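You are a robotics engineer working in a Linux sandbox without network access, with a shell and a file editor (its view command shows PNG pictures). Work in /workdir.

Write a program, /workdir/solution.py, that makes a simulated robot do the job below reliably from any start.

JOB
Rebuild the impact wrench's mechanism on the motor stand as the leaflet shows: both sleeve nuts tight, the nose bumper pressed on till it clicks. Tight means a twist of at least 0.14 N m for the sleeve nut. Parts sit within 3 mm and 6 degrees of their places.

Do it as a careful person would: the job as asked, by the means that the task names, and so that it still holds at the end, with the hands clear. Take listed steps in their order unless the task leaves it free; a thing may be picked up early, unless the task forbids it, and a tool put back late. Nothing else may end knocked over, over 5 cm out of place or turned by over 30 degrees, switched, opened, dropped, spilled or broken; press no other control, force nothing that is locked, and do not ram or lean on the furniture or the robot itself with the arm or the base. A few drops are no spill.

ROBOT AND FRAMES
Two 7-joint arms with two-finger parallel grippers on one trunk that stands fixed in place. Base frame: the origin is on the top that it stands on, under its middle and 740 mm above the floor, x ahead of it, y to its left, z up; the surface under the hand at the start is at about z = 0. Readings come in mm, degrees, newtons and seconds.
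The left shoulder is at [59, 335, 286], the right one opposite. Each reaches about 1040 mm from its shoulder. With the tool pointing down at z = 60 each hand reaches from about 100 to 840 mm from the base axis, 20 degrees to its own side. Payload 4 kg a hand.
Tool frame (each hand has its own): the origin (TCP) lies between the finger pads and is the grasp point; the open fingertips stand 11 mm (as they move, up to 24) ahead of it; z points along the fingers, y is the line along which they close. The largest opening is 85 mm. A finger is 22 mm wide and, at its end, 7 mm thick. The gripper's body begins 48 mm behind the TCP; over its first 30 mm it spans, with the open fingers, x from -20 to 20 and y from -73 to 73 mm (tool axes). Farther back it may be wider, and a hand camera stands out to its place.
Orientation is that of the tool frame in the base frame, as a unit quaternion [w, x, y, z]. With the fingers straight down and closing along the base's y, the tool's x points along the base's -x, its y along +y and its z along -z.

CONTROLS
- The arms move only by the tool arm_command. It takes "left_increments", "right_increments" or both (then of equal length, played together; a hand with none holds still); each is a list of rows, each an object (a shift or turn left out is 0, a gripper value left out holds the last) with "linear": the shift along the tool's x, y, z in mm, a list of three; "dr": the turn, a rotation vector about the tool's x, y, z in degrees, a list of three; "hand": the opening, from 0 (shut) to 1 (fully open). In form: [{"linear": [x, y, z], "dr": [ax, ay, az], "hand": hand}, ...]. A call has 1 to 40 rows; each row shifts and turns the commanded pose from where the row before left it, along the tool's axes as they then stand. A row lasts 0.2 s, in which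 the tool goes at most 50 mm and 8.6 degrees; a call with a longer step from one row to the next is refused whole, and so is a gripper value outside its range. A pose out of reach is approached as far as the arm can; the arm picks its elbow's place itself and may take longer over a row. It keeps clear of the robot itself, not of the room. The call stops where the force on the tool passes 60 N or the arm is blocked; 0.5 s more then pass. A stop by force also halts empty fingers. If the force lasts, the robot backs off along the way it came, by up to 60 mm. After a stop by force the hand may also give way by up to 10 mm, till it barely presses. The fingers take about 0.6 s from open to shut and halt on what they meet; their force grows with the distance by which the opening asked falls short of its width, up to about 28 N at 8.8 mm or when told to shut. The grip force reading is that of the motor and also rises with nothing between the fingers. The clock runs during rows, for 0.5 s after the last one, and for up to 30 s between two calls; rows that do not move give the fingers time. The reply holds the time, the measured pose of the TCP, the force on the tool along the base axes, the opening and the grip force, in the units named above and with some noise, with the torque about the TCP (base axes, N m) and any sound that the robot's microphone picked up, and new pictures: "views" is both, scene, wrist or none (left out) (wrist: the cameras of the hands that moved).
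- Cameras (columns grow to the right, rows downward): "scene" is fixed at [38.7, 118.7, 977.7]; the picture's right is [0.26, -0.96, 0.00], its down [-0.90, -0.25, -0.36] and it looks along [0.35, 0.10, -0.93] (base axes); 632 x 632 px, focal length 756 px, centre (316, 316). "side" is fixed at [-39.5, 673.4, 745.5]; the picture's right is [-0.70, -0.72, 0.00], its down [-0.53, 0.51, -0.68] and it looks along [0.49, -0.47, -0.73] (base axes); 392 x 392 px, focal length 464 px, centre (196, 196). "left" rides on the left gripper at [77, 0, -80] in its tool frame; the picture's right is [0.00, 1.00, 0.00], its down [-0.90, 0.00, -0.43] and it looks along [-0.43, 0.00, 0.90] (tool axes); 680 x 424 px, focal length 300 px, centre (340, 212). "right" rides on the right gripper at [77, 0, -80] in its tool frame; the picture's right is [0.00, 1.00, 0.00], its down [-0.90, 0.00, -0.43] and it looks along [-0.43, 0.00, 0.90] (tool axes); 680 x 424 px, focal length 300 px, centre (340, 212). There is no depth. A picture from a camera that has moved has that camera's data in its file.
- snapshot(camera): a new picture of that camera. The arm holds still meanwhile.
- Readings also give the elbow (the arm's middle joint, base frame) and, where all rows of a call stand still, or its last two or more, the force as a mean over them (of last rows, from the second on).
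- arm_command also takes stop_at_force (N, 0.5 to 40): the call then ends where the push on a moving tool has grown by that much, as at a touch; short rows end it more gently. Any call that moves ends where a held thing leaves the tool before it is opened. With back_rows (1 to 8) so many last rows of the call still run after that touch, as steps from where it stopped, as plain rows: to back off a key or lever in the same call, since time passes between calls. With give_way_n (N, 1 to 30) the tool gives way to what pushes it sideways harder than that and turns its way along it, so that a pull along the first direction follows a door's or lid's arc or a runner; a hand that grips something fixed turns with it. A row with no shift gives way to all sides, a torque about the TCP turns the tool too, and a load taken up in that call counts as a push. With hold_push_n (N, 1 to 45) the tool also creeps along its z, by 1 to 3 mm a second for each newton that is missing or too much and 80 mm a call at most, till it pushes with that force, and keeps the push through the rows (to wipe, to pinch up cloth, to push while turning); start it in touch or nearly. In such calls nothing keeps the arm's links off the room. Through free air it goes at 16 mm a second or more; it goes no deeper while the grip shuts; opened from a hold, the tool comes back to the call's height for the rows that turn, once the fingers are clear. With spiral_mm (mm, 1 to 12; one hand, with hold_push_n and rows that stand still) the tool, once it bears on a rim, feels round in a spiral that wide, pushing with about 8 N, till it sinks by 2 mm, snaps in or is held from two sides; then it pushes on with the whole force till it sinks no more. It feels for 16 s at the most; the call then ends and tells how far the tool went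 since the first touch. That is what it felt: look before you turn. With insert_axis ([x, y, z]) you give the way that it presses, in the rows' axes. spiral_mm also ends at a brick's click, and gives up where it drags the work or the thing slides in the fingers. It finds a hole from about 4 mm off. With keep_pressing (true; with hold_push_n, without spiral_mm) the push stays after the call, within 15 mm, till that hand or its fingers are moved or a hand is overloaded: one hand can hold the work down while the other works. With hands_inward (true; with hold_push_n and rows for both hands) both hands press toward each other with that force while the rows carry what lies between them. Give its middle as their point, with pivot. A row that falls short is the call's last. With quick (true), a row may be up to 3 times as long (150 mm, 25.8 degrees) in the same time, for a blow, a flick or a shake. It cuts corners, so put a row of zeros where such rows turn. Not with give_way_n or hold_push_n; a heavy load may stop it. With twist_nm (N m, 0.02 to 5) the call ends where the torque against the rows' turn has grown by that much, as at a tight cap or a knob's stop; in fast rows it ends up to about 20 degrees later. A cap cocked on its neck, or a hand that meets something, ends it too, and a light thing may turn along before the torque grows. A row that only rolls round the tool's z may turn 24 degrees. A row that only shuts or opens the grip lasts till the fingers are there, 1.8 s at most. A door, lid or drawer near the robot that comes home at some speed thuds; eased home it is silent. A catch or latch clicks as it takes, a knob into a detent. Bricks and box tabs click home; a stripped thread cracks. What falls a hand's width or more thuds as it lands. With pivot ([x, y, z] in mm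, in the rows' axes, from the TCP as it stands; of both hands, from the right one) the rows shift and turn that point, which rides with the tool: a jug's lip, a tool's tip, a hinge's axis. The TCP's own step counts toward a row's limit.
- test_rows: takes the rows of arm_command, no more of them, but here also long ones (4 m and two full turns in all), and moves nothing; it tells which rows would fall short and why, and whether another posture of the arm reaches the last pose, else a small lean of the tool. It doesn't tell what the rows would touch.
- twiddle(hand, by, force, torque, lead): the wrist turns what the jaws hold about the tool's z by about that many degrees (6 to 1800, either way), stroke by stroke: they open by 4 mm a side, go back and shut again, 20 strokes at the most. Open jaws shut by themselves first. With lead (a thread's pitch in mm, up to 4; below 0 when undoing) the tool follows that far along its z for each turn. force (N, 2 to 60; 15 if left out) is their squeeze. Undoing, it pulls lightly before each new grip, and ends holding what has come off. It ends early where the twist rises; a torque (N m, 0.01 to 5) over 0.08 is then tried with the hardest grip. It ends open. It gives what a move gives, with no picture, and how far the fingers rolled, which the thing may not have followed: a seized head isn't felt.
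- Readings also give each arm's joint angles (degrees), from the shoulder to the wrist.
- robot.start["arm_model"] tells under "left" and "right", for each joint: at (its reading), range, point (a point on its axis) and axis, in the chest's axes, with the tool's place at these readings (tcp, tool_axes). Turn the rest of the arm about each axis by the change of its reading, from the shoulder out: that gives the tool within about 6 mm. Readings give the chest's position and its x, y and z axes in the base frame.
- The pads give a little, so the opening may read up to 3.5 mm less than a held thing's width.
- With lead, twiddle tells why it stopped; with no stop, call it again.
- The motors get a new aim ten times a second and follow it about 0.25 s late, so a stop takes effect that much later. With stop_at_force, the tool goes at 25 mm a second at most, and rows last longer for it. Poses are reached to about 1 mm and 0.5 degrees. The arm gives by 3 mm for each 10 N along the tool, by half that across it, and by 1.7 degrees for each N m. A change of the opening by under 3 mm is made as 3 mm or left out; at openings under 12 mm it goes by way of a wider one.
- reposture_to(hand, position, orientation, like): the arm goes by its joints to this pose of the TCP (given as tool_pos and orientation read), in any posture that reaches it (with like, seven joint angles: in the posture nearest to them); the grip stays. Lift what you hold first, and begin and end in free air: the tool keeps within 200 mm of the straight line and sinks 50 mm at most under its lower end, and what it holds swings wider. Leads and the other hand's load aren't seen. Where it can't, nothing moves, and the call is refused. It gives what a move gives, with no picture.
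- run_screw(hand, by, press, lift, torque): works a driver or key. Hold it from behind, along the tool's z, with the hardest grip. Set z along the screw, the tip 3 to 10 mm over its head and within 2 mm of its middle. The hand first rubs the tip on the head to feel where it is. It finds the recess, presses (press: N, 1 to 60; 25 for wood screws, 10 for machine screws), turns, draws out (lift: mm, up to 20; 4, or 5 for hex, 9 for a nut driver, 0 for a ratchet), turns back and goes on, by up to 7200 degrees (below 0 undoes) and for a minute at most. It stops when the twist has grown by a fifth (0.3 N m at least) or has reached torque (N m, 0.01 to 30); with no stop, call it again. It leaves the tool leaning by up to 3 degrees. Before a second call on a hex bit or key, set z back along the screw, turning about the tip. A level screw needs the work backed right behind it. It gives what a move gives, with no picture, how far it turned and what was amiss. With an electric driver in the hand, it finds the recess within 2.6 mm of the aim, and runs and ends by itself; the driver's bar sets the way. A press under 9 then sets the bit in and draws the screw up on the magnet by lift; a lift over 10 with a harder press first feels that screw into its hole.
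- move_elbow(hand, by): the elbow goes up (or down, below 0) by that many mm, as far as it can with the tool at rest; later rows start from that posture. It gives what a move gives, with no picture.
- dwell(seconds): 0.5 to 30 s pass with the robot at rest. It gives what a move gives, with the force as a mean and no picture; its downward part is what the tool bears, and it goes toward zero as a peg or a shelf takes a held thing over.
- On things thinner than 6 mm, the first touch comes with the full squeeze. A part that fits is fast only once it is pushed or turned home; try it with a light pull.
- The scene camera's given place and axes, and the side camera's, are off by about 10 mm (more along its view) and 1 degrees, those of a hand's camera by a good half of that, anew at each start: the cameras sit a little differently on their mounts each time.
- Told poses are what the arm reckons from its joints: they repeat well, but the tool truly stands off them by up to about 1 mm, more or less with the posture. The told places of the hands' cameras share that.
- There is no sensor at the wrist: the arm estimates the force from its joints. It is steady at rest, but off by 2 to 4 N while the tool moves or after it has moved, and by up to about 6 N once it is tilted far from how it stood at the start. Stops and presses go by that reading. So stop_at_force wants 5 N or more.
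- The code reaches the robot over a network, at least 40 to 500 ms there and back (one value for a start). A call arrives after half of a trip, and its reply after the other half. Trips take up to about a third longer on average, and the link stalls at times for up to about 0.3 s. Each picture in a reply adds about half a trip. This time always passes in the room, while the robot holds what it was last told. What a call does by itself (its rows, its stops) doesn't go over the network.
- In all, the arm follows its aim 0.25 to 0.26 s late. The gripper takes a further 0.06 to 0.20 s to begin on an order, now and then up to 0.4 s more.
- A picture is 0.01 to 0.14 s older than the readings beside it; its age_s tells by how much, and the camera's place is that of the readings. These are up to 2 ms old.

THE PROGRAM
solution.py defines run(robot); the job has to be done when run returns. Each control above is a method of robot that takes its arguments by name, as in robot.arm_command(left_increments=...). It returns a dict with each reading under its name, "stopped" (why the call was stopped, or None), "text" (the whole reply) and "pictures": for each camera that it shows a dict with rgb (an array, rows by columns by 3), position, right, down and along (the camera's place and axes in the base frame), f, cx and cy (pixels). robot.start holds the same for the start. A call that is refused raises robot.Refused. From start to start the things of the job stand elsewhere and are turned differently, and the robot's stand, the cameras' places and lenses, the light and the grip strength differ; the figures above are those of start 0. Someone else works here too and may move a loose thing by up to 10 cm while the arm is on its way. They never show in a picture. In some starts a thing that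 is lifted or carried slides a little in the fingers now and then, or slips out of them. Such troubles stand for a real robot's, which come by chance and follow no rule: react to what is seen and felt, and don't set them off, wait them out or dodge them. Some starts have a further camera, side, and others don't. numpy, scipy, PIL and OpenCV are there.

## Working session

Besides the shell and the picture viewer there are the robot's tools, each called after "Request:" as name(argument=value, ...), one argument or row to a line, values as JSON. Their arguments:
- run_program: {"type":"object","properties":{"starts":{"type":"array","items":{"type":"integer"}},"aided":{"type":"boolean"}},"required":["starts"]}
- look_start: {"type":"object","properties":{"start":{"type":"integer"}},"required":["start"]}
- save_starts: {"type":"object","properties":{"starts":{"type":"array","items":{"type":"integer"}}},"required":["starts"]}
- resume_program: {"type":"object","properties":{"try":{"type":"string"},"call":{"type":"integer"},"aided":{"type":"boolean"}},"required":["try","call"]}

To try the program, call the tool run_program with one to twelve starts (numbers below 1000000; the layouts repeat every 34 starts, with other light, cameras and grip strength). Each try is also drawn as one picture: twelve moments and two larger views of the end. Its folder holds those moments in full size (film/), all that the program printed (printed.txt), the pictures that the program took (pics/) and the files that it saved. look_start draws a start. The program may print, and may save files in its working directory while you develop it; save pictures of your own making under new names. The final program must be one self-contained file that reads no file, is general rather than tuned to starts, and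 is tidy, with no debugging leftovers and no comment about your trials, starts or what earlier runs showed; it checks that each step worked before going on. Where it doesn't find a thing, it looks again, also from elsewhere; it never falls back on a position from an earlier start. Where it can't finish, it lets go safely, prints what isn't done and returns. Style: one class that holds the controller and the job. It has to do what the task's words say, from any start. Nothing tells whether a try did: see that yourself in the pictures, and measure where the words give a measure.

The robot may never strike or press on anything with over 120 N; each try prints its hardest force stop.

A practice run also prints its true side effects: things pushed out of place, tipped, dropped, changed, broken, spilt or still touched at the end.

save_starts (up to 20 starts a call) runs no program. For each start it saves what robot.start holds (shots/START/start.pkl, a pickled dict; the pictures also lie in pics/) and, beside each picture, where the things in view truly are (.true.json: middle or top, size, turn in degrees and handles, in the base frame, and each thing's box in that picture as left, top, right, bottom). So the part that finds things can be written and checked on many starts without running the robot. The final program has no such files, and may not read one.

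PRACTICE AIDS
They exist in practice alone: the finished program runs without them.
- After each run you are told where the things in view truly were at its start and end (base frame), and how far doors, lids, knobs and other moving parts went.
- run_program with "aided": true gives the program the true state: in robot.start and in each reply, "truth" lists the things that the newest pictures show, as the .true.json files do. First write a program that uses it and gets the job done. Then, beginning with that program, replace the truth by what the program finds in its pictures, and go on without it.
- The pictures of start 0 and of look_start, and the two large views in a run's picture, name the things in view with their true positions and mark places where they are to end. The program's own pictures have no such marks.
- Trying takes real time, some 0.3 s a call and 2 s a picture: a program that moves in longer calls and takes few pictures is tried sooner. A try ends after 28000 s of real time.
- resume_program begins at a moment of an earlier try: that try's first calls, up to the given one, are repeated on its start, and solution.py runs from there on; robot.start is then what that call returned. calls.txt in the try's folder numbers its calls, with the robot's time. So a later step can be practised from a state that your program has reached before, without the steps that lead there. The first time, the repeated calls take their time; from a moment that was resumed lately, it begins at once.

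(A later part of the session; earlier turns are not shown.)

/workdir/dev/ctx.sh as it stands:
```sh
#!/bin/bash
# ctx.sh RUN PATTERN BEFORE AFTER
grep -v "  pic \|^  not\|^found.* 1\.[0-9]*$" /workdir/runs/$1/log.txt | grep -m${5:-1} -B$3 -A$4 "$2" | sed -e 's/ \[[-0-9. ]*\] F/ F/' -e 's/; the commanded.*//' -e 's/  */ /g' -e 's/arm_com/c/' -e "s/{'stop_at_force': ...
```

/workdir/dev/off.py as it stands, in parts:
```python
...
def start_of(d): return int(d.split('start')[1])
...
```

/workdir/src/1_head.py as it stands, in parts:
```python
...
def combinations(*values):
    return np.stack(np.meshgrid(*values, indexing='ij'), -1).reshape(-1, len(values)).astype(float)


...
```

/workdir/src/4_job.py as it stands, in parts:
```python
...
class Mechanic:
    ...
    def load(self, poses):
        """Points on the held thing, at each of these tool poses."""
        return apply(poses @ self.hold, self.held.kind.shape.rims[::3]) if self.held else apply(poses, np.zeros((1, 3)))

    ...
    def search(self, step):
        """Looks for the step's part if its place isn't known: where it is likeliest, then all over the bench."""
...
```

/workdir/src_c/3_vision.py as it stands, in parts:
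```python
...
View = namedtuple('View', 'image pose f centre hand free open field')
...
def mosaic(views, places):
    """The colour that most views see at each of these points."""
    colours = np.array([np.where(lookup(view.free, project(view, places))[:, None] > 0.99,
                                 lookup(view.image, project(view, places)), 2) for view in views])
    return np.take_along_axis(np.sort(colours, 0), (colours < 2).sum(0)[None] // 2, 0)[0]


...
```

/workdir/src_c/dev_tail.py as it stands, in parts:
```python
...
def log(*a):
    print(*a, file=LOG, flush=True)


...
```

Request:
run_program(
  starts=[23,25,26,28],
)

```text
start 23: the program ran to its end; ended at 4937 s after 1903 calls; force stops 0; side effects: none; picture: runs/025_start23/film.png
truly, at the start (base frame, mm): motor stand middle [381.0, -36.0, 57.0], turned -90.0 degrees; sun gear middle [163.0, 143.0, 6.0], turned 178.0 degrees; planet gear middle [267.0, 190.0, 18.0], turned 72.0 degrees; planet gear middle [370.0, 339.0, 6.0], turned 22.0 degrees; planet gear middle [340.0, 333.0, 8.0], turned -1.0 degrees; ring gear middle [405.0, 114.0, 18.0], turned 173.0 degrees; cam shaft middle [442.0, 214.0, 43.0], turned 153.0 degrees; spring seat middle [84.0, 139.0, 7.0], turned -94.0 degrees; hammer spring middle [479.0, -68.0, 23.0], turned -158.0 degrees; impact hammer middle [474.0, 58.0, 26.0], turned 87.0 degrees; square drive anvil middle [289.0, -79.0, 37.0], turned 32.0 degrees; bronze bushing middle [299.0, -142.0, 18.0], turned 180.0 degrees; hammer case middle [446.0, -226.0, 60.0], turned -90.0 degrees; sleeve nut middle [358.0, -176.0, 55.0], turned -90.0 degrees; sleeve nut middle [358.0, -246.0, 55.0], turned -90.0 degrees; nose bumper middle [220.0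, -350.0, 16.0], turned 165.0 degrees
truly, at the end (base frame, mm): motor stand middle [381.0, -36.0, 57.0], turned -90.0 degrees; sun gear middle [381.0, -36.0, 88.0], turned 128.0 degrees; planet gear middle [396.0, -36.0, 88.0], turned -18.0 degrees; planet gear middle [374.0, -23.0, 88.0], turned 111.0 degrees; planet gear middle [367.0, -57.0, 90.0], turned 60.0 degrees; ring gear middle [405.0, 114.0, 18.0], turned 173.0 degrees; cam shaft middle [442.0, 214.0, 43.0], turned 153.0 degrees; spring seat middle [84.0, 139.0, 7.0], turned -94.0 degrees; hammer spring middle [479.0, -68.0, 23.0], turned -158.0 degrees; impact hammer middle [474.0, 58.0, 26.0], turned 87.0 degrees; square drive anvil middle [289.0, -79.0, 37.0], turned 32.0 degrees; bronze bushing middle [299.0, -142.0, 18.0], turned 180.0 degrees; hammer case middle [446.0, -226.0, 60.0], turned -90.0 degrees; sleeve nut middle [358.0, -176.0, 55.0], turned -90.0 degrees; sleeve nut middle [358.0, -246.0, 55.0], turned -90.0 degrees; nose bumper middle [220.0, -350.0, 16.0], turned 165.0 degrees
planet gear: it is not seen in its place
planet gear: neither hand can get at it
planet gear: neither hand can get at it
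planet gear: it is no longer where it was
planet gear: neither hand can get at it
planet gear: neither hand can get at it
planet gear: neither hand can get at it
planet gear: neither hand can get at it
planet gear: it is no longer where it was
planet gear: neither hand can get at it
planet gear: it is no longer where it was
not found: planet gear
Not put on: planet gear, ring gear, cam shaft, spring seat, hammer spring, impact hammer, anvil, bronze bushing, hammer case, sleeve nut, sleeve nut, nose bumper

start 25: the program ran to its end; ended at 1356 s after 520 calls; force stops 0; side effects: none; picture: runs/025_start25/film.png
truly, at the start (base frame, mm): motor stand middle [381.0, 64.0, 57.0], turned -90.0 degrees; sun gear middle [181.0, 327.0, 6.0], turned -86.0 degrees; planet gear middle [299.0, 177.0, 18.0], turned -59.0 degrees; planet gear middle [362.0, 391.0, 18.0], turned -1.0 degrees; planet gear middle [354.0, 359.0, 18.0], turned 59.0 degrees; ring gear middle [370.0, 185.0, 18.0], turned -91.0 degrees; cam shaft middle [528.0, 318.0, 31.0], turned 140.0 degrees; spring seat middle [222.0, 356.0, 17.0], turned -99.0 degrees; hammer spring middle [335.0, 280.0, 23.0], turned 136.0 degrees; impact hammer middle [477.0, 155.0, 26.0], turned -98.0 degrees; square drive anvil middle [206.0, -104.0, 25.0], turned -176.0 degrees; bronze bushing middle [277.0, -100.0, 18.0], turned 95.0 degrees; hammer case middle [443.0, -72.0, 60.0], turned -19.0 degrees; sleeve nut middle [358.0, -76.0, 55.0], turned -90.0 degrees; sleeve nut middle [358.0, -146.0, 55.0], turned -90.0 degrees; nose bumper middle [340.0, -256.0, 19.0], turned 175.0 degrees
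truly, at the end (base frame, mm): motor stand middle [381.0, 64.0, 57.0], turned -90.0 degrees; sun gear middle [381.0, 64.0, 88.0], turned 77.0 degrees; planet gear middle [374.0, 52.0, 88.0], turned 150.0 degrees; planet gear middle [374.0, 77.0, 88.0], turned 90.0 degrees; ring gear middle [381.0, 65.0, 88.0], turned -87.0 degrees; cam shaft middle [381.0, 65.0, 125.0], turned 30.0 degrees; spring seat middle [381.0, 65.0, 106.0], turned 151.0 degrees; hammer spring middle [381.0, 65.0, 115.0], turned -98.0 degrees; impact hammer middle [381.0, 65.0, 140.0], turned -90.0 degrees; square drive anvil middle [381.0, 64.0, 172.0], turned 91.0 degrees; bronze bushing middle [381.0, 64.0, 161.0], turned 175.0 degrees; hammer case middle [382.0, 64.0, 130.0], turned 90.0 degrees; sleeve nut middle [381.0, 110.0, 131.0], turned -24.0 degrees; sleeve nut middle [381.0, 18.0, 131.0], turned 87.0 degrees; nose bumper middle [382.0, 64.0, 173.0], turned -156.0 degrees
spring seat: it slipped out of the fingers
spring seat: it slipped out of the fingers
hammer case: it slipped out of the fingers
hammer case: it is no longer where it was
Done.

start 26: the program ran to its end; ended at 1696 s after 695 calls; force stops 0; side effects: none; picture: runs/025_start26/film.png
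truly, at the start (base frame, mm): motor stand middle [367.0, 33.0, 57.0], turned 1.0 degrees; sun gear middle [293.0, 240.0, 18.0], turned -96.0 degrees; planet gear middle [299.0, 149.0, 18.0], turned -161.0 degrees; planet gear middle [213.0, 258.0, 6.0], turned -141.0 degrees; planet gear middle [323.0, 354.0, 18.0], turned -62.0 degrees; ring gear middle [394.0, 203.0, 18.0], turned -174.0 degrees; cam shaft middle [388.0, 281.0, 43.0], turned 15.0 degrees; spring seat middle [381.0, 438.0, 13.0], turned 99.0 degrees; hammer spring middle [445.0, 144.0, 23.0], turned 91.0 degrees; impact hammer middle [490.0, 284.0, 26.0], turned -83.0 degrees; square drive anvil middle [365.0, -330.0, 11.0], turned 8.0 degrees; bronze bushing middle [303.0, -153.0, 18.0], turned -70.0 degrees; hammer case middle [435.0, -118.0, 60.0], turned 71.0 degrees; sleeve nut middle [358.0, -76.0, 55.0], turned -90.0 degrees; sleeve nut middle [358.0, -146.0, 55.0], turned -90.0 degrees; nose bumper middle [116.0, -42.0, 7.0], turned 177.0 degrees
truly, at the end (base frame, mm): motor stand middle [367.0, 33.0, 57.0], turned 1.0 degrees; sun gear middle [293.0, 240.0, 18.0], turned -96.0 degrees; planet gear middle [299.0, 149.0, 18.0], turned -161.0 degrees; planet gear middle [213.0, 258.0, 6.0], turned -141.0 degrees; planet gear middle [323.0, 354.0, 18.0], turned -62.0 degrees; ring gear middle [394.0, 203.0, 18.0], turned -174.0 degrees; cam shaft middle [388.0, 281.0, 43.0], turned 15.0 degrees; spring seat middle [467.0, 485.0, 7.0], turned 18.0 degrees; hammer spring middle [445.0, 144.0, 23.0], turned 91.0 degrees; impact hammer middle [490.0, 284.0, 26.0], turned -83.0 degrees; square drive anvil middle [365.0, -330.0, 11.0], turned 7.0 degrees; bronze bushing middle [303.0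, -153.0, 18.0], turned -70.0 degrees; hammer case middle [435.0, -118.0, 60.0], turned 71.0 degrees; sleeve nut middle [358.0, -76.0, 55.0], turned -90.0 degrees; sleeve nut middle [358.0, -146.0, 55.0], turned -90.0 degrees; nose bumper middle [116.0, -42.0, 7.0], turned 177.0 degrees
sun gear: it is no longer where it was
sun gear: it is no longer where it was
not found: sun gear, cam shaft
Not put on: sun gear, planet gear, planet gear, planet gear, ring gear, cam shaft, spring seat, hammer spring, impact hammer, anvil, bronze bushing, hammer case, sleeve nut, sleeve nut, nose bumper

start 28: the program ran to its end; ended at 1586 s after 725 calls; force stops 0; side effects: none; picture: runs/025_start28/film.png
truly, at the start (base frame, mm): motor stand middle [401.0, 192.0, 57.0], turned 110.0 degrees; sun gear middle [273.0, 421.0, 18.0], turned -176.0 degrees; planet gear middle [345.0, 517.0, 18.0], turned 80.0 degrees; planet gear middle [300.0, 230.0, 18.0], turned 148.0 degrees; planet gear middle [303.0, 482.0, 18.0], turned -110.0 degrees; ring gear middle [366.0, 324.0, 18.0], turned -173.0 degrees; cam shaft middle [345.0, 414.0, 43.0], turned 7.0 degrees; spring seat middle [215.0, 374.0, 14.0], turned 124.0 degrees; hammer spring middle [488.0, 313.0, 23.0], turned -41.0 degrees; impact hammer middle [494.0, 411.0, 26.0], turned -175.0 degrees; square drive anvil middle [288.0, 126.0, 37.0], turned 44.0 degrees; bronze bushing middle [283.0, 61.0, 18.0], turned 125.0 degrees; hammer case middle [446.0, -26.0, 60.0], turned -90.0 degrees; sleeve nut middle [358.0, 24.0, 55.0], turned -90.0 degrees; sleeve nut middle [358.0, -46.0, 55.0], turned -90.0 degrees; nose bumper middle [151.0, 127.0, 7.0], turned 127.0 degrees
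truly, at the end (base frame, mm): motor stand middle [401.0, 192.0, 57.0], turned 110.0 degrees; planet gear middle [404.0, 206.0, 88.0], turned -119.0 degrees; planet gear middle [412.0, 182.0, 88.0], turned -67.0 degrees; ring gear middle [401.0, 191.0, 88.0], turned -119.0 degrees; cam shaft middle [401.0, 192.0, 125.0], turned -10.0 degrees; spring seat middle [402.0, 191.0, 106.0], turned 112.0 degrees; hammer spring middle [402.0, 191.0, 115.0], turned -91.0 degrees; impact hammer middle [402.0, 191.0, 140.0], turned 110.0 degrees; square drive anvil middle [401.0, 192.0, 172.0], turned -70.0 degrees; bronze bushing middle [401.0, 192.0, 161.0], turned -129.0 degrees; hammer case middle [401.0, 192.0, 130.0], turned -70.0 degrees; sleeve nut middle [417.0, 149.0, 131.0], turned 178.0 degrees; sleeve nut middle [358.0, -46.0, 55.0], turned -91.0 degrees; nose bumper middle [151.0, 127.0, 7.0], turned 127.0 degrees
spring seat: it slipped out of the fingers
sleeve nut: it found no way there; nothing moved
sleeve nut: it found no way there; nothing moved
sleeve nut: it found no way there; nothing moved
sleeve nut: it found no way there; nothing moved
sleeve nut: it found no way there; nothing moved
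sleeve nut: it found no way there; nothing moved
sleeve nut: it found no way there; nothing moved
sleeve nut: it slipped out of the fingers
sleeve nut: it found no way there; nothing moved
sleeve nut: it found no way there; nothing moved
sleeve nut: it found no way there; nothing moved
sleeve nut: it found no way there; nothing moved
Not put on: sleeve nut, nose bumper
```

```bash
cd /workdir; dev/ctx.sh 025_start23 "not seen in its" 48 3
```

```text
 > 356.8 l c 3 [342.3 346.4 48.3] F [0.8, -1.4, -0.6] Tz 0.05 w 16.1 40.9 
travel [352.35 264.28 64.35] 64 False
 > 357.8 l c 1 [341.4 346.4 64.8] F [-0.2, -0.5, -0.5] Tz 0.03 w 16.1 40.4 
 > 361.0 l c 12 [352.5 263.7 64.9] F [-1.0, -0.6, -1.2] Tz 0.12 w 16.1 40.9 
in hand [ 0.19 0.01 0.17 0. -0.2 0. ] 0.23
 slid? [ -4.91 -0.1 1.54 -0.02 -21. -0.12] 0.3 False
 > 362.5 l c 1 [352.1 264. 56.7] F [-0.4, -0.7, -0.6] Tz 0.04 w 16.1 40.1 
 > 365.5 l c 13 feel [352.2 264. 45.2] F [-1.5, -1.4, 0.4] Tz -0.07 w 16.1 41.1 stopped in row 11 (left hand): touch 
 > 367.1 l c 3 [352.2 264.1 45.2] F [-1.3, -1.2, -0.1] Tz -0.07 w 22.1 0.1 
 > 368.9 l c 5 [352.4 263.9 90.7] F [-0.9, -0.6, 0.1] Tz -0.04 w 22.1 0.1 
plan planet gear left True pitch 0 pick 0 w 15.7 27.7 merit 7.6
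 > 370.6 l c 3 [352.4 263.8 90.4] F [-0.8, -0.6, 0.2] Tz -0.04 w 28.1 0.1 
travel [346.22 263.87 100.19] 100 False
 > 371.5 l c 1 [351.9 263.8 100.2] F [1.0, -1.5, 0.3] Tz -0.07 w 28.1 0.0 
 > 374.5 l c 11 [346.9 264.2 99.7] F [0.6, -2.2, -0.8] Tz -0.01 w 28.1 0.1 
sight planet gear [ 5.46 -1.9 -0. -0. 0. -0.02] 0.32 0.54
plan planet gear left True pitch 0 pick 0 w 15.7 27.7 merit 7.6
 > 376.4 l c 3 [346.7 264.4 99.7] F [0.6, -2.3, -0.8] Tz -0.02 w 28.1 0.1 
travel [351.68 261.97 100.19] 100 False
 > 377.4 l c 1 [351.5 262.6 99.8] F [-0.2, -1.7, -0.8] Tz 0.1 w 28.1 0.1 
sight planet gear [-0.07 -0. 0. -0. -0. -0.04] 0.51 0.43
 > 379.2 l c 3 [351.9 262.8 61.8] F [0.9, -1.5, 1.7] Tz 0.12 w 28.1 0.1 
 > 381.6 l c 8 feel [351.3 262. 40.3] F [1.6, -1.4, 0.4] Tz 0.12 w 28.1 0.1 
 > 383.4 l c 3 [351.3 262.4 40.6] F [1.4, -0.5, 1.0] Tz 0.14 w 12.0 41.5 
in hand [0.22 0.25 0. 0. 0. 0.01] 0.27
 > 385.2 l c 3 [351.3 262. 60.5] F [0.3, -0.8, -0.5] Tz 0.05 w 12.0 40.7 
placing 160 3.7
travel [373.35 -49.38 156.68] 157 False
 > 387.1 l c 4 [351.1 262.4 157. ] F [0.5, -1.4, 0.9] Tz 0.09 w 12.0 40.6 
 > 391.6 l c 19 [372.9 -49.2 157.2] F [0.9, -0.7, 0.7] Tz 0.07 w 12.0 40.8 
 > 393.2 l move_el 0 {'by': 100} [373.4 -49.2 157.3] F [0.9, -1.4, 0.2] Tz 0.01 w 12.0 40.8 
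in hand [-0.03 -0.03 -0. -0. 0. 0.01] 0.26
 slid? [ 3.58 -0. 2.1 -0.01 22.14 0.03] 0.25 False
stand [ 0.04 0.09 0. 0. -0. 0.05] 0.59
 > 395.7 l c 6 feel [373.6 -49.4 136.6] F [-0.9, -0.9, -0.4] Tz 0.16 w 12.0 40.7 
travel [373.44 -49.29 136.64] 137 False
in hand [-0.05 -0. 0. 0. -0. 0.01] 0.31
 slid? [ 4.93 -0.01 -1.51 -0.01 30.88 0.02] 0.31 False
stand [-0.05 0.23 0. 0. -0. -0.02] 0.58
travel [373.4 -49.02 135.65] 137 False
 > 397.3 l c 1 [373.5 -49.4 135.8] F [-0.9, -1.0, -0.5] Tz 0.16 w 12.0 40.5 
 > 399.4 l c 12 feel [373.5 -48.5 128.4] F [-0.8, -0.8, 2.0] Tz 0.16 w 12.0 40.3 stopped in row 7 (left hand): touch 
down at 17.8
 > 408.2 l c 3 {'hold_push_n': 8, 'spiral_mm': 3} [367.4 -55.4 111. ] F [-1.1, -0.9, 3.5] Tz -0.03 w 12.0 40.6 stopped in row 3 (left hand): it sank and bears again, or is held from two side
spiral 0.4 stopped in row 3 (left hand): it sank and bears again, or is held from two sides
 > 410.0 l c 3 [367.4 -55.4 110.9] F [-0.7, -0.2, 2.4] Tz -0.03 w 22.3 0.0 
 > 412.1 l c 6 [367.4 -54.9 156.2] F [-0.1, -1.9, 0.9] Tz 0.11 w 22.3 0.0 
on stand [(0.4, 0.21), (16.6, 0.46)]
!!! it is not seen in its place 
 > 414.4 l c 5 [367.6 -54.4 201.1] F [-1.6, -0.1, 2.1] Tz 0.04 w 22.3 0.0 
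 > 416.0 l c 4 [367.2 -54.8 300. ] F [-0.4, -2.9, 0.0] Tz 0.01 w 22.3 0.0 
 > 426.7 l repostu 0 [329.8 330. 379.8] F [-0.8, -2.0, 0.1] Tz 0.15 w 22.3 0.0 
```

```bash
cd /workdir && grep -v "^   >\|  pic\|^travel" runs/025_start26/log.txt | head -60 | cut -c1-200
```

```text
===== sun gear
calibration 6250 0.25 [-1.11 -3.83 -6.69  2.53  0.57  2.08 -0.46 -0.18  0.36] [ 3.13 -4.53 -6.91 -4.18  5.94 -2.87  0.44  0.17 -0.36]
board [366.05  63.74  -0.  ]
leaflet, cloth [array([166.,   2.,   0.]), array([-50., 210.,   0.])]
found motor stand [367.2  32.6  55.5] 0 1.38
found hammer spring [445.1 143.5  22.4] 0 1.35
found ring gear [394.  202.4  18. ] 0 1.32
found bronze bushing [ 303.1 -153.5   17.5] 0 1.16
found planet gear [213.1 257.5   6. ] 0 1.16
found sleeve nut [358.1 -76.4  55. ] 0 1.15
found sleeve nut [ 358.2 -146.4   55. ] 0 1.11
found planet gear [298.8 148.7  18. ] 0 1.11
found nose bumper [116.1 -42.4   6.2] 0 1.07
found planet gear [322.9 353.4  18. ] 0 1.06
found hammer case [ 434.9 -118.2   60. ] 0 1.01
found impact hammer [489.3 283.2  26.5] 0 0.96
found spring seat [381.5 437.4  12.1] 17 0.75
  not sun gear [ 364.4 -348.2    6.3] 88 0.49
  not sun gear [ 364.4 -348.2    6.6] 91 0.46
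  not sun gear [402.2 276.9  18. ] 0 0.4
  not anvil [ 363.7 -320.2   26.6] 30 0.37
  not anvil [ 364.4 -311.4   24.5] 0 0.37
  not sun gear [ 371.5 -329.2    6.6] 89 0.31
  not anvil [ 371.1 -327.4   24.5] 0 0.3
  not cam shaft [ 336.7 -333.    13.3] 104 0.3
  not sun gear [ 371.5 -335.5    6.8] 89 0.3
  not anvil [ 354.  -323.8   24.5] 0 0.3
  not cam shaft [ 393.7 -319.6   14.8] 100 0.29
  not sun gear [ 371.5 -324.7    6.5] 90 0.29
  not sun gear [ 371.4 -327.2    6.6] 89 0.28
  not sun gear [ 353.3 -320.4    6.4] 91 0.27
  not anvil [ 342.4 -333.2    9.7] 95 0.24
  not sun gear [ 368.8 -336.4    6.7] 89 0.23
  not sun gear [ 365.3 -315.4    5.7] 90 0.23
  not anvil [ 384.1 -314.3    9.8] 93 0.23
  not anvil [ 341.1 -327.8    9.9] 90 0.22
  not cam shaft [ 558.1 -169.5   13.1] 108 0.2
  not sun gear [505.3 333.4  17.3] 82 0.33
  not sun gear [505.2 329.   17.4] 82 0.32
  not sun gear [505.2 328.1  17.4] 98 0.31
  not sun gear [505.3 338.6  17.3] 82 0.31
  not sun gear [516.3 331.1   5.2] 87 0.28
  not sun gear [515.4 347.    5.5] 90 0.25
  not sun gear [516.5 332.9   5.2] 94 0.24
  not sun gear [515.4 351.9   5.5] 90 0.24
  not sun gear [515.7 335.6   5. ] 91 0.22
  not sun gear [516.3 389.9   5.5] 93 0.21
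found hammer spring [445.2 143.5  22.4] 0 1.33
found ring gear [394.1 202.3  18. ] 0 1.27
found bronze bushing [ 302.9 -153.7   17.5] 0 1.21
found planet gear [323.2 353.5  18. ] 0 1.11
found sleeve nut [358.4 -76.6  55. ] 0 1.08
found nose bumper [116.  -42.4   6.2] 0 1.07
found sleeve nut [ 358.1 -146.7   55. ] 0 1.07
found planet gear [213.1 257.6   6. ] 0 1.06
found planet gear [298.9 148.8  18. ] 0 1.05
found hammer case [ 434.9 -118.3   60. ] 0 0.98
found impact hammer [489.5 283.5  26.5] 0 0.94
found spring seat [381.5 437.1  14.1] 23 0.93
```

```bash
cd /workdir && grep -v "  pic \|^  not" runs/025_start28/log.txt | grep -m1 -B22 -A32 "no way there" | sed -e 's/; the commanded.*//' -e 's/ \[[-0-9. ]*\] F/ F/' -e 's/  */ /g' | cut -c1-170
```

```text
twiddle 1.5 
 > 821.8 r arm_com 1 [416.9 148.2 193.8] F [0.5, 1.1, -0.8] Tz -0.15 w 31.9 0.1 j [67, 45, 28, 64, -20, 75, -161] 
 > 869.1 r twiddle 0 {'by': 1800, 'torque': 0.25, 'lead': 1.0} [416.7 148.3 192.7] F [0.3, 1.5, 0.1] Tz -0.11 w 31.9 0.1 j [60, 43, 14, 64, -10, 72, -106] the twist at th
twiddle 0.5 the twist at the wrist rose to the torque asked for
 > 870.9 r arm_com 6 [416.2 147.8 237.8] F [0.1, 1.7, -0.5] Tz -0.22 w 31.9 0.1 j [60, 42, 14, 59, -9, 79, -106] 
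on stand [(0.0, 0.49), (10.3, 0.34)]

===== sleeve nut
plan sleeve nut right True pitch 0 pick 0 w 20.8 32.8 merit 9.8
 > 872.6 r arm_com 3 [416.1 147.9 237.4] F [0.1, 1.8, -0.5] Tz -0.22 w 31.9 0.1 j [60, 42, 14, 59, -9, 79, -106] 
travel [358.49 -46.23 176.01] 238 False
 > 874.8 r arm_com 6 [358. -46.1 237.4] F [0.2, 1.4, -0.7] Tz -0.04 w 31.9 0.1 j [55, 18, 16, 99, -6, 64, -99] 
 > 876.3 r arm_com 4 [357.5 -46. 175.3] F [0.7, 1.0, 0.7] Tz 0.1 w 31.9 0.0 j [54, 23, 15, 105, -7, 53, -98] 
sight sleeve nut [-0.38 0.07 0. -0. -0. 0.02] 1.15 1.14
 > 877.7 r arm_com 3 [357.8 -45.7 138.4] F [1.3, 1.2, -0.5] Tz 0.18 w 31.9 0.0 j [54, 26, 14, 108, -9, 47, -96] 
 > 879.9 r arm_com 8 {'stop_at_force': 7} [357.8 -45.9 115.7] F [1.2, 1.4, 0.3] Tz 0.09 w 31.9 0.0 j [53, 28, 14, 110, -10, 43, -95] 
 > 881.4 r arm_com 3 [357.7 -46. 115.8] F [0.8, 0.9, 0.2] Tz 0.11 w 20.9 22.9 j [53, 28, 14, 110, -10, 43, -95] 
in hand [-0.51 -0.42 -0. 0.03 0.01 -0.06] 0.45
 > 883.4 r arm_com 6 [357.7 -46.1 160.9] F [0.7, 1.2, -2.4] Tz -0.23 w 20.9 22.5 j [54, 24, 15, 106, -8, 51, -97] 
placing 60 6.3
travel [385.71 235.04 321.21] None False
 > 885.9 r arm_com 8 [357.6 -46.5 391.6] F [-0.3, 1.3, -1.6] Tz -0.1 w 20.9 22.8 j [55, 13, 16, 76, -4, 91, -101] 
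!!! it found no way there; nothing moved 
 > 894.9 r arm_com 40 {'stop_at_force': 7} [358.1 -46. 270.6] F [-0.3, 1.0, -0.2] Tz 0.15 w 20.9 22.6 j [54, 16, 14, 95, -4, 70, -100] 
 > 903.5 r arm_com 40 {'stop_at_force': 7} [357.3 -45.7 150.6] F [0.4, 1.0, 0.4] Tz 0.11 w 20.9 22.5 j [54, 25, 15, 107, -8, 49, -97] 
 > 907.1 r arm_com 14 {'stop_at_force': 7} [357.9 -46.2 115.8] F [1.4, 0.6, 1.0] Tz 0.12 w 20.9 22.7 j [53, 28, 14, 110, -10, 43, -95] stopped in row 14 (right hand): tou
 > 908.7 r arm_com 3 [357.9 -46.2 115.8] F [1.3, 0.7, 0.7] Tz 0.1 w 28.1 0.1 j [53, 28, 14, 110, -10, 43, -95] 
 > 910.5 r arm_com 6 [357.5 -46.1 161.1] F [0.3, -0.1, -0.7] Tz -0.23 w 28.1 0.0 j [54, 24, 15, 106, -8, 51, -97] 
travel [323.01 -46.22 154.71] 161 True
 > 915.2 r arm_com 20 [334.9 -46.1 161.1] F [1.0, -0.1, -0.6] Tz -0.07 w 28.1 0.0 j [28, 24, -24, 108, 13, 50, 36] 
 > 918.0 r arm_com 11 [322.5 -46.4 160.9] F [0.7, 1.3, -0.5] Tz 0.0 w 28.1 0.1 j [13, 29, -48, 109, 27, 53, 107] 
 > 919.6 r move_el 0 {'by': 100} [322.8 -46.3 160.7] F [-0.7, 1.4, -1.5] Tz -0.03 w 28.1 0.0 j [27, 24, -27, 110, 14, 50, 120] 
 > 920.4 r arm_com 1 [322.5 -46.2 154.7] F [0.3, 1.1, 0.1] Tz 0.09 w 28.1 0.0 j [27, 24, -27, 110, 14, 49, 119] 
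travel [357.86 -11.37 154.71] 155 False
 > 923.7 r arm_com 12 [357.8 -10.8 154.7] F [-0.7, 0.0, 0.8] Tz -0.03 w 28.1 0.0 j [45, 27, -3, 102, 2, 51, 42] 
travel [392.71 -46.22 154.71] 155 False
 > 927.0 r arm_com 12 [392.9 -46.6 154.3] F [-0.6, 1.0, 0.3] Tz 0.01 w 28.1 0.1 j [55, 28, 21, 102, -12, 52, -29] 
travel [357.86 -81.07 154.71] 155 False
 > 930.4 r arm_com 12 [358.4 -81.3 154.5] F [0.0, 1.4, -0.4] Tz 0.05 w 28.1 0.0 j [73, 26, 46, 112, -24, 52, -105] 
 > 932.4 r move_el 0 {'by': 100} [358.2 -81.1 154.7] F [0.0, 0.3, -1.3] Tz -0.12 w 28.1 0.1 j [49, 22, 12, 111, -6, 48, -124] 
found sleeve nut [358.2 -46.9 55. ] 0 1.19
plan sleeve nut right True pitch 0 pick 0 w 20.8 32.8 merit 9.8
 > 935.8 r arm_com 3 [358.1 -81.1 154.6] F [0.0, 0.3, -1.1] Tz -0.12 w 33.1 0.1 j [49, 22, 12, 111, -6, 48, -124] 
travel [358.17 -46.86 175.99] 176 False
 > 936.6 r arm_com 1 [357.8 -81.1 176.1] F [-0.5, -0.3, -1.8] Tz -0.17 w 32.8 0.1 j [49, 20, 13, 109, -6, 51, -124] 
 > 941.2 r arm_com 20 [358.6 -49.7 176.4] F [0.1, 0.0, -0.1] Tz -0.1 w 32.8 0.0 j [26, 24, -24, 104, 12, 54, 10] 
 > 942.4 r arm_com 2 [357.4 -46.6 175.9] F [1.7, 0.5, 1.0] Tz -0.11 w 32.8 0.1 j [22, 26, -29, 104, 15, 54, 23] 
sight sleeve nut [ 0.17 0.13 -0.01 -0. -0. -0.01] 1.01 1.01
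 > 943.9 r arm_com 3 [358.4 -46.2 137.6] F [-0.2, 0.5, 0.1] Tz 0.09 w 32.8 0.0 j [24, 29, -28, 107, 18, 48, 20] 
 > 946.1 r arm_com 8 {'stop_at_force': 7} [357.8 -46.7 116.4] F [-0.1, 0.8, -0.7] Tz 0.09 w 32.8 0.1 j [25, 31, -26, 109, 19, 45, 19] 
 > 947.8 r arm_com 3 [358. -46.4 116.5] F [0.1, 1.1, 0.3] Tz 0.09 w 20.9 23.0 j [25, 31, -26, 109, 19, 45, 19] 
in hand [ 0.38 0.03 0. 0. -0.01 0.01] 0.37
 > 949.8 r arm_com 6 [358. -46.4 161.3] F [0.0, 1.0, -2.2] Tz -0.16 w 20.9 22.2 j [23, 27, -29, 105, 16, 52, 22] 
placing 100 6.3
travel [385.41 234.91 321.95] None False
```

```bash
cd /workdir && grep "^plan" runs/025_start23/log.txt | head -8; python3 - <<'E'
import glob,re,collections,numpy as np
W=collections.defaultdict(list); S=collections.defaultdict(list)
for f in sorted(glob.glob('/workdir/runs/02*/log.txt')):
    L=open(f).read().split('\n'); plan=None; prev=None
    for k,l in enumerate(L):
        if l.startswith('plan '):
            m=re.match(r'plan (.*) (left|right) (True|False) pitch (\d+) pick (\d+) w ([\d.]+)',l); prev=plan if plan and plan[-1] else None; plan=[m[1],m[3],float(m[6]),int(m[4]),False]; first=True
        if l.startswith('sight ') and plan and prev and prev[1]=='False' and first:
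            first=False; m=re.search(r'\[(.*)\] (\S+) (\S+)',l); d=np.array(m[1].split(),float); S[plan[0]].append((prev[3],round(float(np.hypot(*d[:2])),1),max(float(m[2]),float(m[3]))))
        if l.startswith('in hand') and plan and not plan[-1]:
            plan[-1]=True; w=float(re.search(r' w ([\d.]+) ',L[k-1])[1]); W[plan[0],plan[1],plan[2]].append(round(w-plan[2],1))
for k in sorted(W): v=sorted(W[k]); print(k,len(v),v[:3],np.median(v),v[-2:])
for k in S: print(k,S[k])
E
grep -h "^leaflet" runs/0[12]*/log.txt | sed 's/array//g; s/  */ /g' | sort | uniq -c
```

```text
plan sun gear left False pitch 10 pick 10 w 11 23 merit 13.6
plan sun gear left True pitch 0 pick 0 w 11.6 23.6 merit 8.7
plan planet gear left False pitch 10 pick 10 w 14.9 26.9 merit 13.9
plan planet gear left True pitch 0 pick 0 w 15.7 27.7 merit 7.5
plan planet gear left False pitch 0 pick 0 w 14.9 26.9 merit 8.7
plan planet gear left True pitch 0 pick 0 w 15.7 27.7 merit 7.6
plan planet gear left False pitch 0 pick 19 w 14.9 26.9 merit 8.3
plan planet gear left True pitch 0 pick 0 w 15.7 27.7 merit 7.6
('anvil', 'False', 18.0) 18 [0.0, 0.0, 0.1] 0.4 [0.5, 0.5]
('anvil', 'True', 18.0) 18 [-0.1, -0.1, 0.0] 0.35 [0.5, 0.5]
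('bronze bushing', 'False', 26.0) 7 [0.0, 0.1, 0.4] 0.4 [0.7, 0.9]
('bronze bushing', 'True', 26.0) 18 [-0.1, 0.0, 0.0] 0.55 [0.9, 0.9]
('cam shaft', 'True', 13.6) 23 [-0.1, -0.1, -0.1] 0.4 [0.5, 0.5]
('hammer case', 'True', 33.0) 19 [-0.3, -0.3, -0.2] 0.5 [0.9, 0.9]
('hammer spring', 'True', 31.3) 20 [-0.5, -0.5, -0.5] 0.3 [0.7, 0.7]
('impact hammer', 'True', 46.0) 21 [0.2, 0.4, 0.5] 1.6 [2.1, 2.1]
('planet gear', 'False', 14.9) 44 [0.2, 0.2, 0.2] 1.0 [1.2, 1.2]
('planet gear', 'True', 15.7) 68 [-3.7, -0.7, -0.7] -0.1 [0.4, 0.4]
('ring gear', 'False', 54.5) 2 [-0.2, 0.3] 0.04999999999999999 [-0.2, 0.3]
('ring gear', 'True', 54.5) 20 [-0.5, -0.5, -0.5] 0.0 [0.3, 0.4]
('sleeve nut', 'False', 11.8) 1 [-0.2] -0.2 [-0.2]
('sleeve nut', 'False', 20.7) 2 [0.0, 0.0] 0.0 [0.0, 0.0]
('sleeve nut', 'True', 20.8) 50 [-0.2, -0.2, -0.2] 0.0 [0.1, 0.1]
('spring seat', 'False', 19.8) 9 [1.6, 1.8, 1.8] 2.0 [2.2, 2.3]
('spring seat', 'False', 37.0) 3 [-1.9, 0.7, 0.8] 0.7 [0.7, 0.8]
('spring seat', 'True', 20.0) 23 [1.1, 1.1, 1.1] 1.6 [2.1, 2.1]
('sun gear', 'False', 11.0) 13 [0.2, 0.2, 0.2] 0.6 [1.0, 1.1]
('sun gear', 'True', 11.6) 23 [-0.5, -0.4, -0.4] 0.4 [0.5, 0.5]
planet gear [(90, 4.8, 0.8), (30, 2.2, 0.83), (60, 5.5, 0.84), (30, 0.1, 0.73), (30, 0.9, 0.61), (30, 1.8, 0.61), (10, 0.1, 0.89), (20, 0.4, 0.88), (20, 1.8, 0.93), (10, 0.6, 0.94), (10, 1.3, 0.7), (30, 0.5, 0.79), (10, 0.1, 1.02), (10, 1.1, 0.83), (10, 0.6, 0.92), (80, 5.4, 0.81), (30, 1.6, 0.74), (30, 1.4, 0.7), (30, 2.6, 0.69), (70, 0.3, 0.89), (80, 2.6, 0.96), (10, 1.5, 0.57), (20, 3.3, 0.54), (10, 1.7, 0.67), (10, 1.0, 0.85), (30, 1.0, 0.88), (20, 1.1, 0.81), (30, 0.2, 0.78), (20, 1.8, 0.91), (10, 1.9, 0.55), (10, 1.8, 0.61), (30, 1.6, 0.9), (20, 1.0, 0.86), (20, 1.5, 0.87), (30, 0.7, 0.85), (20, 1.6, 0.9), (10, 2.1, -0.06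), (40, 1.6, 0.73), (20, 1.5, 0.87), (20, 1.4, 0.85), (10, 2.8, 0.86), (10, 1.3, 0.86), (0, 0.4, 0.82), (0, 5.8, 0.54)]
anvil [(120, 0.5, 0.62), (130, 1.4, 0.69), (20, 1.5, 0.86), (20, 0.5, 0.74), (120, 0.6, 0.92), (70, 2.0, 0.82), (80, 1.0, 0.89), (80, 12.8, 0.9), (130, 1.9, 0.66), (70, 3.5, 0.72), (90, 0.5, 0.56), (90, 1.2, 0.76), (50, 0.6, 0.59), (80, 11.8, 0.76), (120, 0.5, 0.97), (70, 6.1, 0.98)]
sun gear [(10, 0.3, 0.83), (30, 1.0, 0.73), (10, 1.1, 0.83), (40, 1.2, 0.73), (20, 0.8, 0.86), (10, 1.3, 0.77), (10, 0.9, 0.81), (20, 0.4, 0.85), (10, 1.4, 0.68), (10, 0.1, 0.8), (10, 0.4, 0.82), (30, 0.5, 0.72), (0, 11.7, 0.02), (10, 0.6, 0.77)]
ring gear [(10, 1.5, 0.9), (10, 0.6, 0.91)]
spring seat [(10, 1.2, 0.91), (10, 1.0, 1.11), (10, 0.6, 1.23), (10, 1.1, 0.79), (10, 0.9, 0.81), (0, 1.4, 1.06), (40, 1.7, 0.83), (10, 0.4, 0.93), (50, 1.2, 1.32), (140, 0.3, 0.92), (50, 1.8, 1.24)]
bronze bushing [(10, 0.7, 1.05), (20, 2.2, 0.88), (20, 0.1, 1.01), (50, 0.7, 0.98), (50, 0.8, 1.11), (40, 0.7, 0.85), (20, 1.0, 1.15)]
sleeve nut [(90, 0.2, 0.91), (90, 2.1, 1.07), (80, 1.0, 1.12)]
      2 leaflet [166. -4. 0.]
      2 leaflet, cloth [([158., 14., 0.]), ([ -50., -500., -0.])]
      1 leaflet, cloth [([162., 38., 0.]), ([ -60. , -460. , 0.01])]
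      1 leaflet, cloth [([164., -12., 0.]), ([ -50., -500., 0.])]
      1 leaflet, cloth [([164., -16., 0.]), ([ -50., -490., 0.])]
      1 leaflet, cloth [([164., -16., 0.]), ([ -50., -500., 0.])]
      1 leaflet, cloth [([164., 32., 0.]), ([ -50., -500., 0.])]
      1 leaflet, cloth [([164., 34., 0.]), ([ -50. , -500. , 0.01])]
      1 leaflet, cloth [([164., 34., 0.]), ([ -50., -500., 0.])]
      1 leaflet, cloth [([166., -4., 0.]), ([ -40. , -500. , 0.01])]
      1 leaflet, cloth [([166., -4., 0.]), ([ -40., -490., 0.])]
      1 leaflet, cloth [([166., -4., 0.]), ([ -40., -500., 0.])]
      1 leaflet, cloth [([166., -4., 0.]), ([ -45., -500., 0.])]
      5 leaflet, cloth [([166., -4., 0.]), ([ -50., -500., 0.])]
      1 leaflet, cloth [([166., -6., 0.]), ([ -50. , -490. , 0.01])]
      2 leaflet, cloth [([166., -6., 0.]), ([ -50. , -500. , 0.01])]
      1 leaflet, cloth [([166., -6., 0.]), ([ -60., -450., 0.])]
      2 leaflet, cloth [([166., 2., 0.]), ([ -50. , -500. , 0.01])]
      1 leaflet, cloth [([166., 2., 0.]), ([ -50., -500., 0.])]
      1 leaflet, cloth [([166., 2., 0.]), ([-50., 210., 0.])]
      1 leaflet, cloth [([166., 26., 0.]), ([ -50. , -500. , 0.01])]
      1 leaflet, cloth [([166., 32., 0.]), ([ -50., -500., 0.])]
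      1 leaflet, cloth [([166., 4., 0.]), ([ -50., -480., 0.])]
      1 leaflet, cloth [([168., -6., 0.]), ([ -50., -500., -0.])]
      1 leaflet, cloth [([168., 14., 0.]), ([ -50., -460., 0.])]
      1 leaflet, cloth [([168., 14., 0.]), ([ -50., -470., 0.])]
      1 leaflet, cloth [([168., 70., 0.]), ([ -50., -490., 0.])]
      4 leaflet, cloth [([172., -10., 0.]), ([ -50., -500., 0.])]
      1 leaflet, cloth [([172., 0., 0.]), ([ -50., -500., -0.])]
      1 leaflet, cloth [([174., 18., 0.]), ([ -50., -500., 0.])]
```

```bash
cd /workdir && grep -v "^  not" runs/025_start23/log.txt | grep -B40 "356.8 l" | grep "pic\|sight\|hand\|plan"; grep -A22 "356.8 l" runs/025_start23/log.txt | grep pic
```

```text
in hand [-0.05  0.21  0.    0.   -0.    0.03] 0.33
  pic 027_hand
  pic 028_stand
in hand [-0.07 -0.03  0.    0.    0.    0.01] 0.33
  pic 029_hand
  pic 030_stand
   > 331.1 l arm_com 12 {'stop_at_force': 7} [373.4 -23.2 109.3] [ 0.4 -0.4  2.6 -0.1  0.3 -0.3] F [-0.4, -2.2, 0.7] Tz 0.13 w 15.6 40.6 j [59, 36, 16, 98, -13, 49, -156] stopped in row 12 (left hand): touch 
  pic 031_sits
===== planet gear
plan planet gear left False pitch 0 pick 19 w 14.9 26.9 merit 8.3
sight planet gear [-0.25  0.14 -0.32  1.04  2.07 -2.22] 0.55 0.55
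  pic 032_sight
in hand [0.25 0.03 0.13 0.   0.12 0.  ] 0.21
  pic 033_hand
  pic 034_hand
plan planet gear left True pitch 0 pick 0 w 15.7 27.7 merit 7.6
  pic 035_sight
plan planet gear left True pitch 0 pick 0 w 15.7 27.7 merit 7.6
```

```bash
cd /workdir && grep -A45 "031_sits" runs/025_start23/log.txt | grep -v "pic" | head -14 | sed -e 's/; the commanded.*//' -e 's/ \[[-0-9. ]*\] F/ F/' -e 's/  */ /g' | cut -c1-150; grep "^found planet" runs/025_start23/log.txt | head -5; python3 dev/sh.py 025_start23 032_sight 033_hand 034_hand 035_sight 036_sight -s 250 -c 5 -p 2.2
```

```text
===== planet gear
 > 337.9 l arm_com 3 [373.6 -22.4 154.2] F [-0.4, -1.0, -1.3] Tz 0.03 w 26.8 0.0 j [60, 32, 18, 95, -12, 56, -158] 
travel [344.77 365.54 85.56] 154 True
 > 342.7 l arm_com 20 [352.8 236.2 155.1] F [-1.3, 0.6, -1.1] Tz 0.03 w 26.8 0.0 j [-10, 15, -18, 125, -12, 41, 26] 
 > 345.5 l arm_com 10 [342.9 365.7 155.4] F [0.7, -1.7, 0.0] Tz 0.13 w 26.8 0.2 j [-50, 20, -32, 122, -8, 49, 122] 
 > 347.1 l move_el 0 {'by': 100} [343. 365.4 155.4] F [-0.3, -1.9, -0.2] Tz 0.13 w 26.8 0.2 j [-37, 18, -15, 123, -15, 50, 130] 
 > 348.9 l arm_com 4 [342.6 365.3 86.1] F [-2.2, -1.5, -0.2] Tz 0.1 w 26.4 0.0 j [-36, 28, -16, 127, -16, 36, 132] 
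sight planet gear [-0.25 0.14 -0.32 1.04 2.07 -2.22] 0.55 0.55
 > 350.7 l arm_com 3 [343.3 352.3 49.9] F [0.4, -1.0, 0.5] Tz 0.15 w 26.8 0.1 j [-32, 34, -15, 128, -14, 30, 131] 
 > 353.1 l arm_com 8 {'stop_at_force': 7} [342.1 346. 28. ] F [-0.3, -0.7, 0.1] Tz 0.05 w 26.4 0.1 j [-31, 38, -15, 129, -15, 26, 132] 
 > 354.9 l arm_com 3 [342.4 346.3 28.5] F [0.4, -0.7, 1.1] Tz 0.06 w 16.1 40.7 j [-31, 38, -15, 129, -15, 26, 132] 
in hand [0.25 0.03 0.13 0. 0.12 0. ] 0.21
 > 356.8 l arm_com 3 [342.3 346.4 48.3] F [0.8, -1.4, -0.6] Tz 0.05 w 16.1 40.9 j [-31, 34, -15, 128, -15, 30, 131] 
found planet gear [369.9 339.3   6. ] 0 1.06
found planet gear [267.2 190.1  18. ] 0 0.99
found planet gear [340.3 332.7   7.4] 19 0.68
found planet gear [ 175.9 -610.     7.4] 80 0.62
found planet gear [ 215.7 -522.4    7.3] 91 0.34
```

View /workdir/pics/m.png

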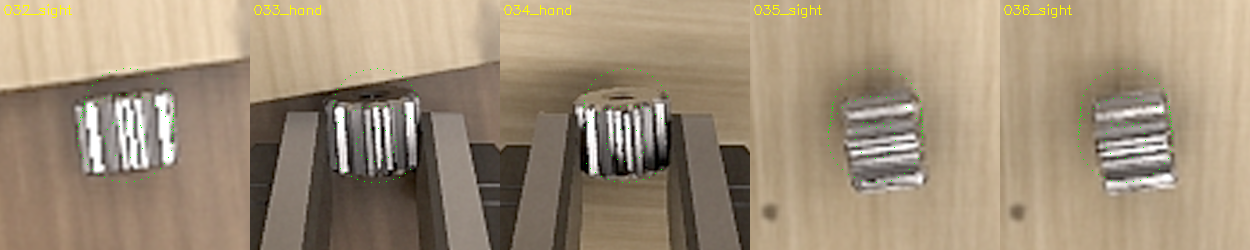

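```bash
cd /workdir && cat > dev/t22.py <<'E'
exec(open('/workdir/dev/off.py').read())
import re
seen=set()
for d in sorted(glob.glob('/workdir/runs/0[12]*'),reverse=True):
    s=start_of(d)
    if s in seen or not os.path.exists(d+'/001_survey.pk'): continue
    seen.add(s)
    m=re.search(r'^board \[(.*)\]',open(d+'/log.txt').read(),re.M); b=np.array(m[1].split(),float)
    V=[View(np.float32(D['rgb'])/255,D['pose'],D['f'],D['centre'],D['hand'],np.float32(D['free']),None,None) for D in pickle.load(open(d+'/001_survey.pk','rb'))]
    places=b+combinations(range(-300,300,10),range(-700,700,10),[80])
    on=b+combinations(range(-130,131,10),range(-350,351,10),[12])
    g=lambda c: np.log((c[:,1]+.04)/(c[:,0]+.04))
    c=mosaic(V,places); base=np.median(g(mosaic(V,on))); r=g(c)-base
    out=[]
    for th in (.2,.3,.4):
        t=places[r>th]; out.append((len(t),(np.median(t,0)-b)[:2].round().astype(int).tolist() if len(t) else 0))
    print(s,round(float(base),2),out,flush=True)
E
python3 dev/t22.py
```

```text
28 -0.13 [(331, [-50, -500]), (310, [-50, -500]), (200, [-50, -495])]
26 -0.08 [(338, [-50, -500]), (298, [-50, -500]), (176, [-55, -500])]
25 -0.15 [(334, [-50, -500]), (309, [-50, -500]), (218, [-60, -500])]
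23 -0.16 [(392, [-50, -500]), (329, [-50, -500]), (162, [-50, -510])]
21 -0.11 [(458, [-50, -490]), (403, [-50, -490]), (239, [-50, -500])]
19 -0.16 [(343, [-50, -500]), (309, [-60, -500]), (218, [-55, -500])]
16 -0.12 [(348, [-50, -500]), (290, [-50, -500]), (161, [-60, -490])]
20 -0.17 [(330, [-40, -500]), (282, [-50, -500]), (133, [-60, -490])]
18 -0.12 [(328, [-50, -500]), (302, [-50, -500]), (183, [-50, -500])]
8 -0.13 [(340, [-50, -500]), (307, [-50, -500]), (217, [-60, -490])]
6 -0.15 [(407, [-50, -500]), (368, [-50, -500]), (265, [-60, -510])]
5 -0.2 [(344, [-50, -500]), (309, [-50, -500]), (184, [-60, -500])]
12 -0.11 [(324, [-50, -500]), (288, [-50, -500]), (162, [-50, -490])]
29 -0.16 [(363, [-50, -500]), (325, [-50, -500]), (221, [-50, -490])]
11 -0.14 [(410, [-50, -500]), (363, [-50, -500]), (229, [-60, -510])]
10 -0.17 [(464, [-50, -500]), (405, [-50, -500]), (233, [-50, -500])]
1 -0.14 [(359, [-50, -500]), (305, [-50, -500]), (180, [-60, -500])]
3 -0.16 [(327, [-50, -500]), (283, [-50, -500]), (151, [-60, -500])]
17 -0.13 [(329, [-50, -500]), (305, [-50, -500]), (195, [-60, -500])]
15 -0.15 [(336, [-50, -500]), (301, [-50, -500]), (177, [-50, -500])]
14 -0.17 [(326, [-50, -500]), (275, [-50, -500]), (104, [-60, -490])]
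9 -0.18 [(405, [-50, -500]), (351, [-50, -500]), (199, [-60, -510])]
2 -0.14 [(415, [-50, -500]), (355, [-50, -500]), (217, [-60, -510])]
4 -0.12 [(330, [-40, -500]), (290, [-50, -500]), (141, [-50, -490])]
27 -0.15 [(471, [-50, -500]), (409, [-50, -500]), (215, [-50, -510])]
24 -0.18 [(393, [-50, -500]), (348, [-50, -500]), (226, [-60, -510])]
```

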